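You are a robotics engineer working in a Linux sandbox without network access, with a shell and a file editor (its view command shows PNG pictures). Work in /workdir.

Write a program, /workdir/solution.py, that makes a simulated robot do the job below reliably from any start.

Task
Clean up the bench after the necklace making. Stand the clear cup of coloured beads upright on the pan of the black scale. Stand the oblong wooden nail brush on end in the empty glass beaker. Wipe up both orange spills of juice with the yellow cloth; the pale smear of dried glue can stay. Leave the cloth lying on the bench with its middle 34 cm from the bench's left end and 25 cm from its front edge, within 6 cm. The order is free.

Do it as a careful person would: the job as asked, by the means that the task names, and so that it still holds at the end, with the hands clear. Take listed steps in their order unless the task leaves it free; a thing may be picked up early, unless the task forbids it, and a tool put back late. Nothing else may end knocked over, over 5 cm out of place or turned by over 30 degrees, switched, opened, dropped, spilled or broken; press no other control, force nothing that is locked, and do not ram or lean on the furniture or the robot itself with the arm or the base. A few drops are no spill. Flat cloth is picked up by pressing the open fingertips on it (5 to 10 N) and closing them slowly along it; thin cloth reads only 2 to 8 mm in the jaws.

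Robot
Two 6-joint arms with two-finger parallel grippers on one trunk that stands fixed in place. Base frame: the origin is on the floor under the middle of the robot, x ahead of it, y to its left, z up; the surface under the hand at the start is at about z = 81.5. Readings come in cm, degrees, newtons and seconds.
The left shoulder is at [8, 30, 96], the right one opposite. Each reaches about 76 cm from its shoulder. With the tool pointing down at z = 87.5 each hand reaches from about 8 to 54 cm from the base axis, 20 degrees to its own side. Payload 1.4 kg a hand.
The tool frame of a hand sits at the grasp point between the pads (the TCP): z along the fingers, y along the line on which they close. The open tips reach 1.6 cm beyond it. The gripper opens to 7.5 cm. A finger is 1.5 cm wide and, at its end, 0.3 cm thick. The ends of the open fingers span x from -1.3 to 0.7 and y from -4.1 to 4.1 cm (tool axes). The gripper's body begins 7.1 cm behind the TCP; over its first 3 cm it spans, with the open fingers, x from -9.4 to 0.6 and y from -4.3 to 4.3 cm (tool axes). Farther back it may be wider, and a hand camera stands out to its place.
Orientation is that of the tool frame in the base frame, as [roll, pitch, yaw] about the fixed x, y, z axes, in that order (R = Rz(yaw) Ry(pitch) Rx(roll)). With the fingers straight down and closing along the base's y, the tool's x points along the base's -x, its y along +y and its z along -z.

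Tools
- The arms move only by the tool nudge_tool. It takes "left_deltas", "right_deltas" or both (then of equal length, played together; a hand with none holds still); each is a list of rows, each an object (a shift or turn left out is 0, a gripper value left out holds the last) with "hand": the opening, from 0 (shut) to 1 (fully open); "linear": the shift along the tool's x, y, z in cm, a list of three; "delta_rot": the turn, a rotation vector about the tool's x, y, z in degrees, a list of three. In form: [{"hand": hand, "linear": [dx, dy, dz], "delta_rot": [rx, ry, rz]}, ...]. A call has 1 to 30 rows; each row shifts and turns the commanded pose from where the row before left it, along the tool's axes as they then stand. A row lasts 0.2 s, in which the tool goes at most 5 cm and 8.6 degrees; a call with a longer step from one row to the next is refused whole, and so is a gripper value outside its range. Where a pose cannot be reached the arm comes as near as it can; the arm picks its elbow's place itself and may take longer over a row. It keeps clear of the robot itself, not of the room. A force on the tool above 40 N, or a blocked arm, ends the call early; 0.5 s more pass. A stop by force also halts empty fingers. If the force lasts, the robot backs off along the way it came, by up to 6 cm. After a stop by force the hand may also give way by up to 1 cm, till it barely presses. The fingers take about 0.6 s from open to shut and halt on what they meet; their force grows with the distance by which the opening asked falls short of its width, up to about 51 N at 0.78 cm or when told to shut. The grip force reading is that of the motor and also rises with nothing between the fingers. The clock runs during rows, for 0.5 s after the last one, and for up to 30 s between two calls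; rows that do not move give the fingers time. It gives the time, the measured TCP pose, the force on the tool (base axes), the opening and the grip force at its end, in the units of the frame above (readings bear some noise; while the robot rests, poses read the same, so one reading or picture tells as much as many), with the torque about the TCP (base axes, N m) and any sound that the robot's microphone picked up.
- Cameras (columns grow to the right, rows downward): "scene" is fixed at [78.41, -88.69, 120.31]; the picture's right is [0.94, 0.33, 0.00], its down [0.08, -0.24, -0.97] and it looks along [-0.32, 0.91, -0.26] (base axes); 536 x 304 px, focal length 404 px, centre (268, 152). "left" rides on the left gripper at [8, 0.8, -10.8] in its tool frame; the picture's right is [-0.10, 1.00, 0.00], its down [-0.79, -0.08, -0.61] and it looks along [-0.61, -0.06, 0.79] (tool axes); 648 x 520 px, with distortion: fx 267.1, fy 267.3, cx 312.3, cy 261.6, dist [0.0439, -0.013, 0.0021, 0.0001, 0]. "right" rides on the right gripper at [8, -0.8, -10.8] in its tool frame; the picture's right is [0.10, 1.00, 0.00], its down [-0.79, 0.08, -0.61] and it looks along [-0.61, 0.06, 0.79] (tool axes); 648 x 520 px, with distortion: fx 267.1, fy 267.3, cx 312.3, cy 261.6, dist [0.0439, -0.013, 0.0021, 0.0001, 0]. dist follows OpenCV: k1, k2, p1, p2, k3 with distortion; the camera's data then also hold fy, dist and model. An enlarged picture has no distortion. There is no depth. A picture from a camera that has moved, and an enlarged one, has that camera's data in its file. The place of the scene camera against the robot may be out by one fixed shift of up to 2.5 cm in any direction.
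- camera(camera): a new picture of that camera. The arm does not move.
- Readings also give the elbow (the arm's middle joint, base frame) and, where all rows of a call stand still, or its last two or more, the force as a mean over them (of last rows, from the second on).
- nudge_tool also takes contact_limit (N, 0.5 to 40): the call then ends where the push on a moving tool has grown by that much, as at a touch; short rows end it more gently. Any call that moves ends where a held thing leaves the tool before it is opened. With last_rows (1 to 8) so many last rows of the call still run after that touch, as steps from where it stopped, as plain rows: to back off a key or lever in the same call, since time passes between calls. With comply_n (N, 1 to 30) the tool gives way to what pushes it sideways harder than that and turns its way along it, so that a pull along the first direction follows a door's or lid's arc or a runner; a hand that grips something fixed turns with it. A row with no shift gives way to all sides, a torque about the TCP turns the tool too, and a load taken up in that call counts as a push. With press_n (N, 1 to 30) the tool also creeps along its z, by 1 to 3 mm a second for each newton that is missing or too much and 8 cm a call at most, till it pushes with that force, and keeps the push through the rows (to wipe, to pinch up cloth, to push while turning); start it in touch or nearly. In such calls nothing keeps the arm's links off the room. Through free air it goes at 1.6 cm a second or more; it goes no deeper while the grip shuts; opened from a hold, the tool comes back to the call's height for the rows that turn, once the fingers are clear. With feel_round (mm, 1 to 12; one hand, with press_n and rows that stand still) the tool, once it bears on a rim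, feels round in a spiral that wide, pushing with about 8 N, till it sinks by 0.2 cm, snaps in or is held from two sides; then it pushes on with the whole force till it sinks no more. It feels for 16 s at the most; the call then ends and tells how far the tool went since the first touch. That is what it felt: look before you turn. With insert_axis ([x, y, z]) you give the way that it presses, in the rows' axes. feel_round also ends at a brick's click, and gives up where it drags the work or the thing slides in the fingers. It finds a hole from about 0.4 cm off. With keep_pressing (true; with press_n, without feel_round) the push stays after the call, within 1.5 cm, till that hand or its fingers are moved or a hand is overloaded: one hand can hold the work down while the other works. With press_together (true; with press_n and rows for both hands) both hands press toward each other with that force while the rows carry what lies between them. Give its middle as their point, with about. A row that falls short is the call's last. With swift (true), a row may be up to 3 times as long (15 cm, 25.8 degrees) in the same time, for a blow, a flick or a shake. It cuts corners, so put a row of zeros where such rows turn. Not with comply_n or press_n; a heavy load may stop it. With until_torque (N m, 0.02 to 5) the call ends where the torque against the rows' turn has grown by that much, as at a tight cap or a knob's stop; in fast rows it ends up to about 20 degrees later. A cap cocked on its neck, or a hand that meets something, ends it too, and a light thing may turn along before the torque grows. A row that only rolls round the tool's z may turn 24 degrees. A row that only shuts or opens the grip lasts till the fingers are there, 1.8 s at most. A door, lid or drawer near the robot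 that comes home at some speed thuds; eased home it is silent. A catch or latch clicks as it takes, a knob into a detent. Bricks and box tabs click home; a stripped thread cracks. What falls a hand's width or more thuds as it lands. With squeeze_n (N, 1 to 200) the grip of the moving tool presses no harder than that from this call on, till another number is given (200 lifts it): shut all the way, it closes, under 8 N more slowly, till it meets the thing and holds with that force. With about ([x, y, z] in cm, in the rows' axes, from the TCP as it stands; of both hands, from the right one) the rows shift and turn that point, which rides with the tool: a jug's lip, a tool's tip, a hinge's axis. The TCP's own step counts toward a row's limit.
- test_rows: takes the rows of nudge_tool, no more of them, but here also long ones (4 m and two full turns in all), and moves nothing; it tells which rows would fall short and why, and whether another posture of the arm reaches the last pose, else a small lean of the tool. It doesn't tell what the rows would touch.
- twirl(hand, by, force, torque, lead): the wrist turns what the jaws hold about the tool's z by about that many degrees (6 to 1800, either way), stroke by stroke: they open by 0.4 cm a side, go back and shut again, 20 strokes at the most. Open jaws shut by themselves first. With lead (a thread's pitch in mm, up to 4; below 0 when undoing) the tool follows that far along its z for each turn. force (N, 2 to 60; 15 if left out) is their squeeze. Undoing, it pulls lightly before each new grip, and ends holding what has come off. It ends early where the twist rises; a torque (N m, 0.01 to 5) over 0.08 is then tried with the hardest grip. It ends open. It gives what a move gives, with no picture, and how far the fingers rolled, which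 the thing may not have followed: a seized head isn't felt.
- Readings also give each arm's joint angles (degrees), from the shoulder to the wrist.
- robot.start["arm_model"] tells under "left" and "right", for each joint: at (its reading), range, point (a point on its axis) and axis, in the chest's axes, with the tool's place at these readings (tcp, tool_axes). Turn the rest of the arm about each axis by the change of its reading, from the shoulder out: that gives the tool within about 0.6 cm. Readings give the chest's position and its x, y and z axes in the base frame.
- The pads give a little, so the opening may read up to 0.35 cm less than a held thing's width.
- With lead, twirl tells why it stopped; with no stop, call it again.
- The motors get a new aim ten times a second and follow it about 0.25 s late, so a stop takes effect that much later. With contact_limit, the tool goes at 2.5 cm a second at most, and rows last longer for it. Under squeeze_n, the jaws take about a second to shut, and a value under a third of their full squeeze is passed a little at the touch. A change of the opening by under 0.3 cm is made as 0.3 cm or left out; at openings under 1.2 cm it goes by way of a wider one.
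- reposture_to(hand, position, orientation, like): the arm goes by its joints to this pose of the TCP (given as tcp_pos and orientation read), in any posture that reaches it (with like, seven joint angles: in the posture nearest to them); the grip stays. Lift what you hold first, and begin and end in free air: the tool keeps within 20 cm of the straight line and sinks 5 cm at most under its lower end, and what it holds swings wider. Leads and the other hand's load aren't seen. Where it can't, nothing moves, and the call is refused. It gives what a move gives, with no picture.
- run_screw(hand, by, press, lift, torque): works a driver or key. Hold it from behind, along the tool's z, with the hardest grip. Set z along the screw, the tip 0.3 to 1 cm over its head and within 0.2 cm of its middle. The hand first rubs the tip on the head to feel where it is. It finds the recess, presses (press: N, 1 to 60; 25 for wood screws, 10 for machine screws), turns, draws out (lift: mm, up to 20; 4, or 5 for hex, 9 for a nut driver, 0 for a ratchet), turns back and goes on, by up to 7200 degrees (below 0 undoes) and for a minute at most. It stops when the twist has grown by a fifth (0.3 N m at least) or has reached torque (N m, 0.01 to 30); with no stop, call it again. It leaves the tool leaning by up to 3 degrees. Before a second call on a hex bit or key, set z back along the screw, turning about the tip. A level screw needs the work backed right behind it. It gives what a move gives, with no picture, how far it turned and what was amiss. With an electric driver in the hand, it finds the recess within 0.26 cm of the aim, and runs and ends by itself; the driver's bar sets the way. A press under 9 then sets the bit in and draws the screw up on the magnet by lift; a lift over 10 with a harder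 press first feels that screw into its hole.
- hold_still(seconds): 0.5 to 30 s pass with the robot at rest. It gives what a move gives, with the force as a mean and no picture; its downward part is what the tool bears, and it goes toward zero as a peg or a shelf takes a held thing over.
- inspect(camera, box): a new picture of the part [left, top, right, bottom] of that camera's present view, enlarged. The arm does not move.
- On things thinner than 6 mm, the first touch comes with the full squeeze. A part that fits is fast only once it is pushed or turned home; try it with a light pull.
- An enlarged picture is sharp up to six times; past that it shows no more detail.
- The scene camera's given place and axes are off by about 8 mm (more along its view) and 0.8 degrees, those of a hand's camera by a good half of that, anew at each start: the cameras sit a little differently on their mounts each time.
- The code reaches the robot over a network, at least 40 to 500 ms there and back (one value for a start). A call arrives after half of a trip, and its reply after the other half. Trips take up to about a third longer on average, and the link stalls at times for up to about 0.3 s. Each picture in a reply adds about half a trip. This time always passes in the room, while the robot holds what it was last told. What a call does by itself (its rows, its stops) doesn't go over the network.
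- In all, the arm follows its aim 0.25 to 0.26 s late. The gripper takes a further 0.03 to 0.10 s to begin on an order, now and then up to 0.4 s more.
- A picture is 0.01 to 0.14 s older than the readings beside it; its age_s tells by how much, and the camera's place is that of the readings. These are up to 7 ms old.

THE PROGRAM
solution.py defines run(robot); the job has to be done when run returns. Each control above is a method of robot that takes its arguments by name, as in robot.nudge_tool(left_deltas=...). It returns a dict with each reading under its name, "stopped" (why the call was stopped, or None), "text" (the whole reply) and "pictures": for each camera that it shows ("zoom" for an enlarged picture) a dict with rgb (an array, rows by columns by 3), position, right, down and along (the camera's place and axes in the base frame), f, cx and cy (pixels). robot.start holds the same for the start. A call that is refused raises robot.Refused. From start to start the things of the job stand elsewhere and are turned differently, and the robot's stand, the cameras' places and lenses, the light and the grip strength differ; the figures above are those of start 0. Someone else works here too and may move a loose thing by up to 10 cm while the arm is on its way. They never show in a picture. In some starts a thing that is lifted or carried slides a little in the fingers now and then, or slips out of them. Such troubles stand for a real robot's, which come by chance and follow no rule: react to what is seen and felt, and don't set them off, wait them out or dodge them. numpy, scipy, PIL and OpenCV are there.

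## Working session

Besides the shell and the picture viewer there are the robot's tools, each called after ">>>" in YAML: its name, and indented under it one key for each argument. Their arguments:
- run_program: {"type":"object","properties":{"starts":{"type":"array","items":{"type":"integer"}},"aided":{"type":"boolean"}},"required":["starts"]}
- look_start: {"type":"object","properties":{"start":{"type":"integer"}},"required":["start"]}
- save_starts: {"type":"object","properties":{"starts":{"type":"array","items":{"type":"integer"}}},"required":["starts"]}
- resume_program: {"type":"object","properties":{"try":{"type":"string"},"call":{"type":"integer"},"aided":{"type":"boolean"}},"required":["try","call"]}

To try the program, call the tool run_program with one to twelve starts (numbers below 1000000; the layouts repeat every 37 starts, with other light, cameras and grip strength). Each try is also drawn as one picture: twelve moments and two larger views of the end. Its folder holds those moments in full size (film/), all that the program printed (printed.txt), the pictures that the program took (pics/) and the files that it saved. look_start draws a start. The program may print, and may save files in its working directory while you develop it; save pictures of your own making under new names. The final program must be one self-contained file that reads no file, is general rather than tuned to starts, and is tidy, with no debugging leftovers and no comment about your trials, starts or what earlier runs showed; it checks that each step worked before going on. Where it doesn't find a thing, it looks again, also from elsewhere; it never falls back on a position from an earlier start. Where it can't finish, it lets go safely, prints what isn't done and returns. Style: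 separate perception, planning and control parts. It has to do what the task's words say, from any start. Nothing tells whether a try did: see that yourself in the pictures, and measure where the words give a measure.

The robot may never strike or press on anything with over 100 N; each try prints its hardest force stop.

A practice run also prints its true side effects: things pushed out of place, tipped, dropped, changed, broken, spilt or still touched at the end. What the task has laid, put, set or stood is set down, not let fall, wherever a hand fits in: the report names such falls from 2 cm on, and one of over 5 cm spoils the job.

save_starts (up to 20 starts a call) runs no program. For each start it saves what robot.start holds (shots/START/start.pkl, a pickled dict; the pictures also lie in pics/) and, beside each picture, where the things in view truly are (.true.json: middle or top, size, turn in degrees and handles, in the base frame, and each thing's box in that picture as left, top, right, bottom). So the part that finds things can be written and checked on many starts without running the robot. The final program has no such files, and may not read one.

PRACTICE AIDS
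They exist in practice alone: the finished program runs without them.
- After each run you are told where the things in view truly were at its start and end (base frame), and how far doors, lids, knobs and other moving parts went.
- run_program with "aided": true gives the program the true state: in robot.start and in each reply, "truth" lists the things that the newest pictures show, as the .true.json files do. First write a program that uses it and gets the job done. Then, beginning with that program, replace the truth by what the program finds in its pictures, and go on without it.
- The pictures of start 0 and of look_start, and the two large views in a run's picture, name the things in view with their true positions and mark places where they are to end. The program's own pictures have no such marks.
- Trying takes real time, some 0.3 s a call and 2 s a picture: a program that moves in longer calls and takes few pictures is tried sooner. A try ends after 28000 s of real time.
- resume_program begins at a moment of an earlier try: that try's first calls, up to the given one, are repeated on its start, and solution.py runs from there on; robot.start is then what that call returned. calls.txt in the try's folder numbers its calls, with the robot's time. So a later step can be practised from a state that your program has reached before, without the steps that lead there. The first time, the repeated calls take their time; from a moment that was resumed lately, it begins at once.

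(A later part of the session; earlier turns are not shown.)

View /workdir/view/a.png

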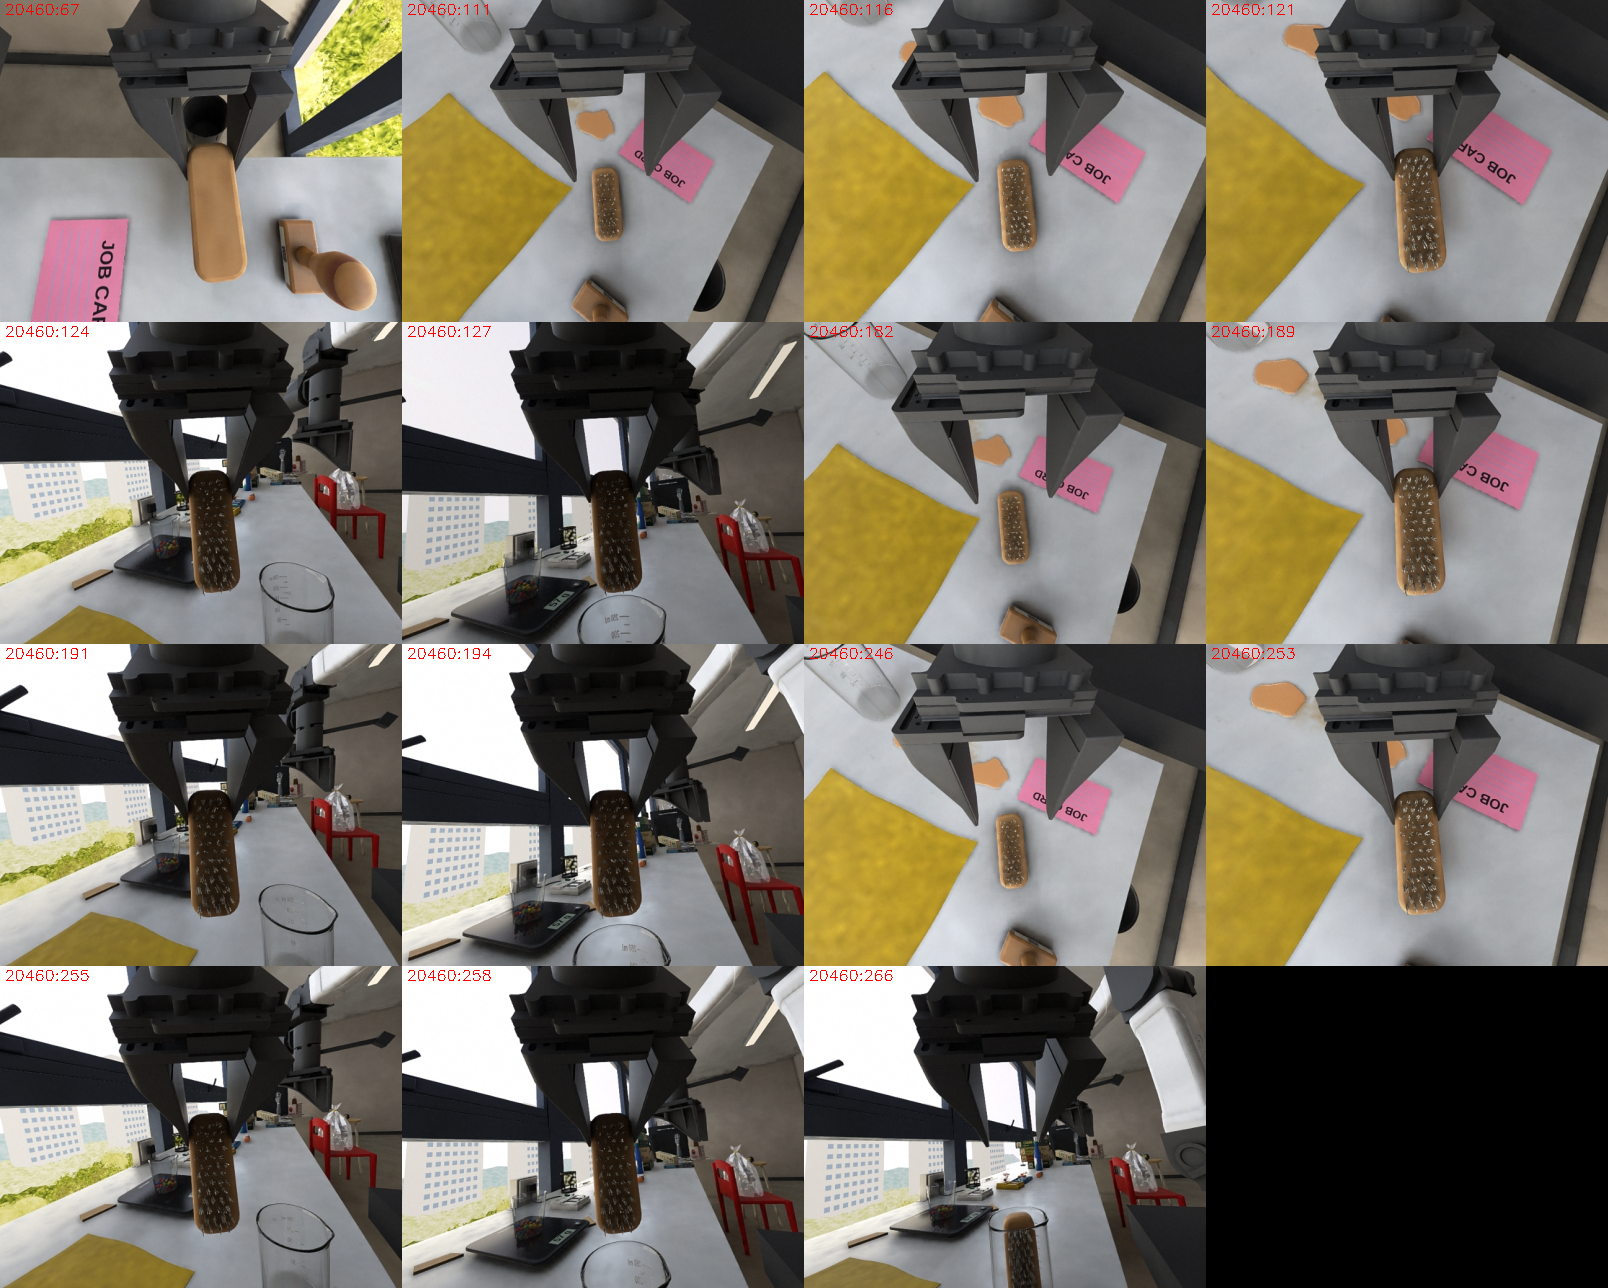

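```bash
cd /workdir && ls && ls dev && wc -l src/*
```

```text
__pycache__
dev
pics
runs
shots
solution.py
src
start0
view
beakh.py
beakm.py
beakset.py
beaktest.py
beakv.py
beakz.py
brushset.py
brushtest.py
build.sh
cam0.py
cardv.py
cover.py
cover2.py
crops.py
dbg1.py
dbg10.py
dbg11.py
dbg12.py
dbg13.py
dbg14.py
dbg2.py
dbg3.py
dbg4.py
dbg5.py
dbg6.py
dbg7.py
dbg8.py
dbg9.py
dragtest.py
ed.py
endv.py
fake.py
gt.py
gt2.py
gt3.py
heldset.py
juicetest.py
kin0.py
landmarks.py
load.py
mkresume.py
mont.py
o.sh
pics.py
plantest.py
pm.py
pp.py
probe_head.py
rec.py
scaleall.py
scalefit.py
scaletest.py
scalev.py
showlog.py
sidev.py
standtest.py
sum.py
survtest.py
t_cloth1.py
t_lenient.py
t_nocloth.py
t_resume.py
t_spills.py
tab.py
tintv.py
topv.py
tr.py
tv.py
waytest.py
  207 src/p1_geometry.py
  192 src/p2a_views.py
  492 src/p2b_finders.py
  564 src/p3_planning.py
  190 src/p4_control.py
  430 src/p5_job.py
 2075 total
```

```bash
cd /workdir && cat src/p5_job.py
```

```text
# ======================================================================================
# The job
# ======================================================================================

PARKED = np.array([-50, 5, 89, 84, 90, -30.0])
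SURVEY = np.array([PARKED, [-15, 0, 94, 84, 90, 0], [20, 0, 94, 84, 90, 0], [50, 5, 89, 84, 90, 20],
                   [45, 22, 66, 76, 90, 0], [10, 20, 70, 80, 90, 0], [-12, 25, 65, 80, 90, 0],
                   [-28, 20, 70, 80, 90, 30]])
SURVEY_SWINGS = (0, 12, -12)   # each new survey looks from other places than the last
ATTEMPTS = 8
SEARCH_REACH = 16.0
HOVER = 1.5                    # a thing is held this high before it is set down


class Moved(Trouble):
    """A thing was found in a new place, so the step needs a new plan."""


class Job:
    def __init__(self, robot):
        link = Link(robot)
        self.arms = {side: Arm(link, side) for side in SIDES}
        self.models = [arm.model for arm in self.arms.values()]
        self.eyes = {}
        self.tries = Counter()
        self.scene = Scene()

    def unfinished(self):
        """What is still to do, in order, each with the step that does it."""
        scene = self.scene
        steps = [("the cup is not on the scale", scene.cup_is_on_pan(), self.cup_to_scale),
                 ("the brush is not in the beaker", scene.brush_in_beaker, self.brush_to_beaker),
                 ("the juice is not wiped up", scene.juice_is_gone(), self.wipe),
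                 ("the cloth is not in its place", scene.cloth_is_in_place(), self.lay_cloth)]
        return {name: step for name, done, step in steps if not done}

    def next_step(self):
        return next((step for step in self.unfinished().values() if self.tries[step] < ATTEMPTS), None)

    def attempt(self, step):
        """Runs a step. Returns whether the scene is still known well enough to go on."""
        self.tries[step] += 1
        try:
            step()
        except Moved as news:
            print(f"Planning anew: {news}.")
        except (Trouble, ValueError) as trouble:
            print(f"Looking again: {trouble}.")
            return False
        return True

    def work(self):
        """Does what is unfinished, with a new survey after each failure and one at the end."""
        while any(self.attempt(self.survey) for _ in SURVEY_SWINGS) and self.next_step():
            while self.next_step() and self.attempt(self.next_step()):
                pass

    # ---- moving about

    def use(self, side):
        """The arm of this side, with the other one out of its way."""
        self.arms[SIDES[side == SIDES[0]]].travel(PARKED, self.scene.obstacles())
        return self.arms[side]

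    def withdraw(self):
        """Puts back what a hand still holds, lifts both hands clear and swings them aside."""
        for arm in self.arms.values():
            if arm.has_load():
                self.put_back(arm)
            elif arm.opening < 3:
                arm.open(3)
            if clearance(arm.model, arm.joints[None], arm.opening, [ANYTHING_ON_BENCH]).min() < 2:
                arm.rise(9)
            arm.travel(PARKED, [ANYTHING_ON_BENCH, *self.scene.obstacles()])
            arm.open(FULL_OPENING)

    # ---- looking

    def tour(self, arm):
        """Pictures of the bench from high above. The first ones also calibrate the arm."""
        views, swing = [], SURVEY_SWINGS[(self.tries[self.survey] - 1) % len(SURVEY_SWINGS)]
        for posture in SURVEY + swing * np.eye(6)[0]:
            arm.travel(posture, [ANYTHING_ON_BENCH])
            views.append(arm.look())
        arm.travel(PARKED, [ANYTHING_ON_BENCH])
        if arm.side not in self.eyes:
            for calibrate in (calibrate_joints, calibrate_mount, calibrate_colour):
                calibrate(arm.model, views)
            self.eyes[arm.side] = views[0]
        return views

    def survey(self):
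        self.withdraw()
        self.perceive([view for arm in self.arms.values() for view in self.tour(arm)])

    def perceive(self, views):
        """Finds everything on the bench. What is not seen keeps its last known place."""
        scene = self.scene
        if scene.corner is None:
            scene.corner = find_bench(views, Grid((8, -70), (85, 85), 0.4))
        if scene.corner is None:
            raise Trouble("the bench's edges were not seen")
        front, left, _ = scene.corner
        grid = Grid((front - 1, -62), (82, left + 1), CLOTH_CELL)
        scene.bare = cKDTree(grid.points(0)[top_view(views, is_bench, grid, BENCH_Z)[0] > 0.6][:, :2])
        for name in ("scale", "cup", "cloth"):
            self.seek(name, views, grid)
        nearby = [] if scene.beaker is None else [Grid.around(scene.beaker, SEARCH_REACH, 0.3)]
        for area in [*nearby, grid]:
            if self.seek("beaker", views, area):
                break
        self.perceive_wood(views, grid)
        if scene.spills is None:
            scene.spills = find_spills(views, Grid((front, -62), (58, left), CLOTH_CELL))
        if scene.card is None:
            scene.card = find_card(views, grid)

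    def perceive_wood(self, views, grid):
        """Finds the brush and the stamp. Both are wooden, so each is hidden once it is known."""
        scene = self.scene
        if scene.brush is not None and scene.beaker is not None:
            grid = Grid.around(np.array([scene.brush.p, scene.beaker]), SEARCH_REACH + 4, 0.3)
        scene.brush_in_beaker = scene.beaker is not None and shows_wood_in(views, scene.beaker)
        scene.stamp = scene.stamp and find_stamp(views, Grid.around(scene.stamp.p, 4, 0.3))
        hide(views, scene.stamp_parts())
        finder = find_lying_brush if scene.stamp is None else find_brush
        scene.brush = None if scene.brush_in_beaker else finder(views, grid)
        hide(views, scene.brush_parts())
        front, left, _ = scene.corner
        scene.stamp = scene.stamp or find_stamp(views, Grid((front, -32), (70, left), 0.3))
        hide(views, scene.stamp_parts())

    def find_brush_again(self, views, grid):
        hide(views, self.scene.stamp_parts())
        if stands(self.scene.brush):
            return find_standing_brush(views, grid)
        return find_lying_brush(views, grid, self.scene.brush)

    def find_standing_cup(self, views, grid):
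        """The cup's foot, on the scale or on the bench."""
        scale = self.scene.scale
        if scale is not None:
            cup = find_cup(views, grid, BENCH_Z + SCALE_HEIGHT)
            half = np.array([SCALE_LENGTH, SCALE_WIDTH]) / 2
            if cup is not None and (np.abs(scale.local(cup)[:2]) < half).all():
                return cup
        return find_cup(views, grid)

    def seek(self, name, views, grid):
        """Whether the pictures show a thing; if so, the scene takes its new place."""
        finders = {"scale": find_scale, "cup": self.find_standing_cup, "brush": self.find_brush_again,
                   "cloth": find_cloth, "beaker": partial(find_beaker, cup=self.scene.cup)}
        found = finders[name](views, grid)
        if found is not None:
            setattr(self.scene, name, found)
        return found is not None

    def require(self, *names):
        for name in names:
            if getattr(self.scene, name) is None:
                raise Trouble(f"no {name} found")

    def place_of(self, name):
        self.require(name)
        thing = getattr(self.scene, name)
        return thing.p if isinstance(thing, Pose) else np.reshape(thing, (-1, 3)).mean(axis=0)

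    def spot(self, name, view):
        """Finds a thing round its last known place in one picture. Returns how far it has moved."""
        before = self.place_of(name)
        if not self.seek(name, [view], Grid.around(before, SEARCH_REACH, 0.2)):
            raise Trouble(f"the {name} is out of sight")
        return level_distance(self.place_of(name), before)

    def look_down_on(self, points):
        side, pose = plan_look(self.eyes.values(), points, self.scene.obstacles())
        arm = self.use(side)
        arm.open(FULL_OPENING)
        arm.travel(pose, self.scene.obstacles())
        return arm.look()

    # ---- taking and setting down

    def close_in(self, arm, name, plan):
        """Brings the open hand to a grasp, looking at the thing on the way and following it."""
        grasp = plan.pick
        arm.open(plan.opening)
        arm.travel(standoff(grasp, plan.approach), self.scene.obstacles())
        for back in (plan.approach, APPROACH / 2):
            arm.settle(standoff(grasp, back), within=0.4)
            moved = self.spot(name, arm.look())
            axes = grasp.times(plan.held).R
            if name == "brush":
                ends = grasp_frame(self.scene.brush, [0, 1]).R
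                axes = ends[np.argmax(ends[:, :, 1] @ axes[:, 1])]
            seen = Pose(self.place_of(name), axes).times(plan.held.inverse())
            if moved > 2.0 or np.linalg.norm(grasp.turn_to(seen)) > 12:
                arm.glide(standoff(grasp, plan.approach))
                raise Moved(f"the {name} has moved")
            grasp = seen
        arm.settle(grasp)
        return grasp

    def take(self, name, plan, points, force, widths):
        """Grips a thing and checks by the opening that it is between the fingers."""
        arm = self.use(plan.side)
        home = self.close_in(arm, name, plan).times(plan.held)
        arm.grip(force)
        if not widths[0] < arm.opening < widths[1]:
            arm.open(plan.opening)
            raise Trouble(f"the fingers did not shut on the {name}")
        arm.load = Load(name, points, plan.held, home, arm.opening, min(plan.opening, arm.opening + 2))
        return arm

    def hover(self, arm, place):
        """Carries the load to just above a pose."""
        goal = place.times(arm.load.held.inverse()).shifted(HOVER * Z)
        arm.carry(goal, self.scene.obstacles(arm.load.name))
        arm.settle(goal, within=0.3)

    def set_down(self, arm):
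        """Lowers the hovering load till it bears on what is under it, lets go and draws back."""
        arm.glide(arm.tool.shifted(-(HOVER + 0.5) * Z), speed=CREEP)
        arm.open(arm.load.release, steps=4)
        arm.glide(standoff(arm.tool, APPROACH))

    def put_back(self, arm):
        """Sets the load down where it was taken or, if no way leads there, right under the hand."""
        try:
            self.hover(arm, arm.load.home)
        except Trouble:
            if not arm.has_load():
                raise
            lowest = arm.tool.apply(arm.carried)[:, 2].min()
            arm.glide(arm.tool.shifted((BENCH_Z + HOVER - lowest) * Z))
        self.set_down(arm)

    # ---- the cup

    def cup_to_scale(self):
        scene = self.scene
        self.require("cup", "scale")
        plan = plan_cup(self.models, scene)
        arm = self.take("cup", plan, CUP_POINTS, 15, (0.15, 1.2))
        place = plan.place.times(plan.held)
        self.hover(arm, place)
        view = arm.look()
        foot = view.tool.times(plan.held).p
        seen = find_cup([view], Grid.around(foot, 8, 0.2), foot[2])
        if seen is None or level_distance(seen, foot) > 2.5:
            raise Trouble("the cup does not hang in the hand as it should")
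        if not scale_is_at(view, scene.scale):
            raise Trouble("the scale is not under the cup")
        self.set_down(arm)
        scene.cup = place.p
        self.spot("cup", arm.look())
        if not scene.cup_is_on_pan():
            raise Trouble("the cup is not on the pan")

    # ---- the brush

    def take_brush(self, plan):
        return self.take("brush", plan, BRUSH_POINTS, 50, (BRUSH_WIDTH - 1.2, BRUSH_WIDTH + 0.6))

    def turn_brush(self):
        """Lays the brush down anew, so that it can be taken by one end."""
        plan = plan_brush_turn(self.models, self.scene)
        arm = self.take_brush(plan)
        place = plan.place.times(plan.held)
        self.hover(arm, place)
        self.set_down(arm)
        self.scene.brush = place
        self.spot("brush", arm.look())

    def brush_to_beaker(self):
        scene = self.scene
        self.require("brush", "beaker")
        plan = plan_brush(self.models, scene)
        if plan is None:
            self.turn_brush()
            plan = plan_brush(self.models, scene)
        if plan is None:
            raise Moved("the brush still lies awkwardly")
        arm = self.take_brush(plan)
        wood = arm.load.home.local(scene.brush.apply(BRUSH_WOOD))
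        arm.glide(arm.tool.shifted(4 * Z))
        self.check_brush(arm, wood)
        self.lower_into_beaker(arm, self.bring_over_beaker(arm, wood))
        scene.brush = None
        scene.brush_in_beaker = shows_wood_in([arm.look()], scene.beaker)
        if not scene.brush_in_beaker:
            raise Trouble("the brush does not show in the beaker")

    def check_brush(self, arm, wood):
        """Measures how the brush sits in the hand now. Returns the picture, with the brush blanked."""
        view = arm.look()
        seen = find_held_brush(view, arm.load.held, wood)
        if seen is None:
            raise Trouble("the brush does not sit in the hand as it should")
        arm.load.held = seen
        hide([view], [view.tool.times(seen).apply(BRUSH_BODY)])
        return view

    def bring_over_beaker(self, arm, wood):
        """Carries the brush till it hangs over the beaker's middle. Returns the pose to lower it to."""
        scene, load = self.scene, arm.load
        for _ in range(ATTEMPTS):
            yaw, lean, score = plan_insertion(arm.model, scene, load.held)
            if score < -0.4:
                raise Trouble("the beaker is out of this hand's reach")
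            surroundings = Prism(upright(scene.beaker), scene.beaker[2], BEAKER_RADIUS + 10)
            arm.travel(peek_at_beaker(arm.model, scene.beaker, yaw, lean, load.held),
                       scene.obstacles("brush") + [surroundings], CARRY)
            held = load.held
            moved = self.spot("beaker", self.check_brush(arm, wood))
            if moved > 1.5 or np.linalg.norm(held.turn_to(load.held)) > 8:
                continue
            held = load.held
            place = hanging_in_beaker(scene.beaker, yaw, lean, held)
            arm.glide(hover_over_beaker(place, held, BRUSH_LENGTH + 1.5), speed=CARRY)
            arm.settle(hover_over_beaker(place, held))
            view = self.check_brush(arm, wood)
            lower_ends = [pose.apply(-BRUSH_LENGTH / 2 * X) for pose in (held, load.held)]
            if beaker_is_at(view, scene.beaker) and np.linalg.norm(np.subtract(*lower_ends)) < 0.7:
                load.held = held
                return place
        raise Trouble("the brush does not come to rest over the beaker")

    def lower_into_beaker(self, arm, place):
        held = arm.load.held
        try:
            for height in (BRUSH_LENGTH - 3.5, 1.5):
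                arm.settle(hover_over_beaker(place, held, height), within=0.3)
            arm.glide(place, speed=CREEP)
        except Trouble:
            if arm.has_load():
                arm.glide(hover_over_beaker(place, held, BRUSH_LENGTH + 2))
            raise
        arm.open(BRUSH_RELEASE)
        arm.draw_back(8, 5)

    # ---- the cloth

    def inspect_cloth(self):
        """Finds where the cloth lies and what is left of the juice."""
        scene = self.scene
        middle = self.place_of("cloth")
        views = [self.look_down_on(np.concatenate([scene.cloth[::40], middle + circle(15, count=24)]))]
        if scene.spills is not None:
            margin = np.concatenate([scene.spills[::20] + step for step in circle(4, count=4)])
            if views[0].sees(margin).min() < 0.5:
                views.append(self.look_down_on(margin))
        if not self.seek("cloth", views, Grid.around(middle, SEARCH_REACH + 14, CLOTH_CELL)):
            raise Trouble("the cloth is out of sight")
        if scene.spills is not None:
            view = views[-1]
            grid = Grid(scene.spills.min(axis=0) - 4, scene.spills.max(axis=0) + 4, JUICE_CELL)
            cloth = find_cloth([view], Grid.around(middle, SEARCH_REACH + 14, CLOTH_CELL))
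            hide([view], scene.brush_parts() + scene.stamp_parts() + scene.cup_parts())
            scene.juice = find_juice(view, grid, scene.cloth if cloth is None else cloth, scene.spills,
                                     scene.spills if scene.juice is None else scene.juice)

    def drag_cloth(self, way):
        """Pinches the cloth at the first point of a way, takes it along the rest and lets go."""
        scene = self.scene
        side, (pinch, *poses) = plan_drag(self.models, scene, way)
        arm = self.use(side)
        arm.open(PINCH_OPENING)
        arm.travel(standoff(pinch, APPROACH), scene.obstacles())
        arm.settle(standoff(pinch, APPROACH / 2), within=0.6)
        view = arm.look()
        around = way[0] + circle(2.0, count=12)
        if sample(is_cloth(view), view.project(around))[view.sees(around) > 0.5].mean() < 0.7:
            arm.glide(standoff(pinch, APPROACH))
            self.inspect_cloth()
            raise Moved("the cloth is not under the fingers")
        arm.settle(pinch.shifted(0.8 * Z), within=0.4)
        arm.pinch()
        if arm.opening < 0.12:
            raise Trouble("the fingers did not catch the cloth")
        arm.load = Load("cloth", np.array([1.6 * Z]), upright([0, 0, 0]), pinch.shifted(Z),
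                        arm.opening, PINCH_OPENING)
        arm.settle(pinch.shifted(1.2 * Z), within=0.5)
        arm.glide(*poses, speed=WIPE)
        arm.open(PINCH_OPENING)
        arm.glide(standoff(poses[-1], APPROACH))
        scene.cloth = scene.cloth + (scene.cloth_goal() - self.place_of("cloth"))
        self.inspect_cloth()

    def look_at_beaker(self):
        self.spot("beaker", self.look_down_on(self.scene.beaker + circle(6, count=12)))

    def slide_beaker_aside(self):
        """Cradles the beaker's foot between the open fingers' edges and slides it off the juice."""
        self.look_at_beaker()
        side, start, end = plan_push(self.models, self.scene)
        arm = self.use(side)
        arm.open(PUSH_OPENING)
        arm.travel(standoff(start, APPROACH), self.scene.obstacles())
        arm.settle(standoff(start, APPROACH), within=0.4)
        arm.settle(start, within=0.4)
        arm.glide(end, speed=CREEP)
        clear = end.shifted(2 * unit(start.p - end.p))
        arm.glide(clear, standoff(clear, APPROACH))
        self.scene.beaker = self.scene.beaker + end.p - start.p - 1.5 * unit(end.p - start.p)
        self.look_at_beaker()
        if self.scene.beaker_is_on_juice():
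            raise Moved("the beaker is still on the juice")

    def wipe(self):
        self.require("spills")
        if self.scene.juice is None:
            self.inspect_cloth()
        if not self.scene.juice_is_gone():
            if self.scene.beaker_is_on_juice():
                self.slide_beaker_aside()
            self.drag_cloth(wiping_way(self.scene))

    def lay_cloth(self):
        self.require("cloth")
        self.drag_cloth(laying_way(self.scene))


def run(robot):
    job = Job(robot)
    job.work()
    for name in job.unfinished():
        print(f"Not done: {name}.")
```

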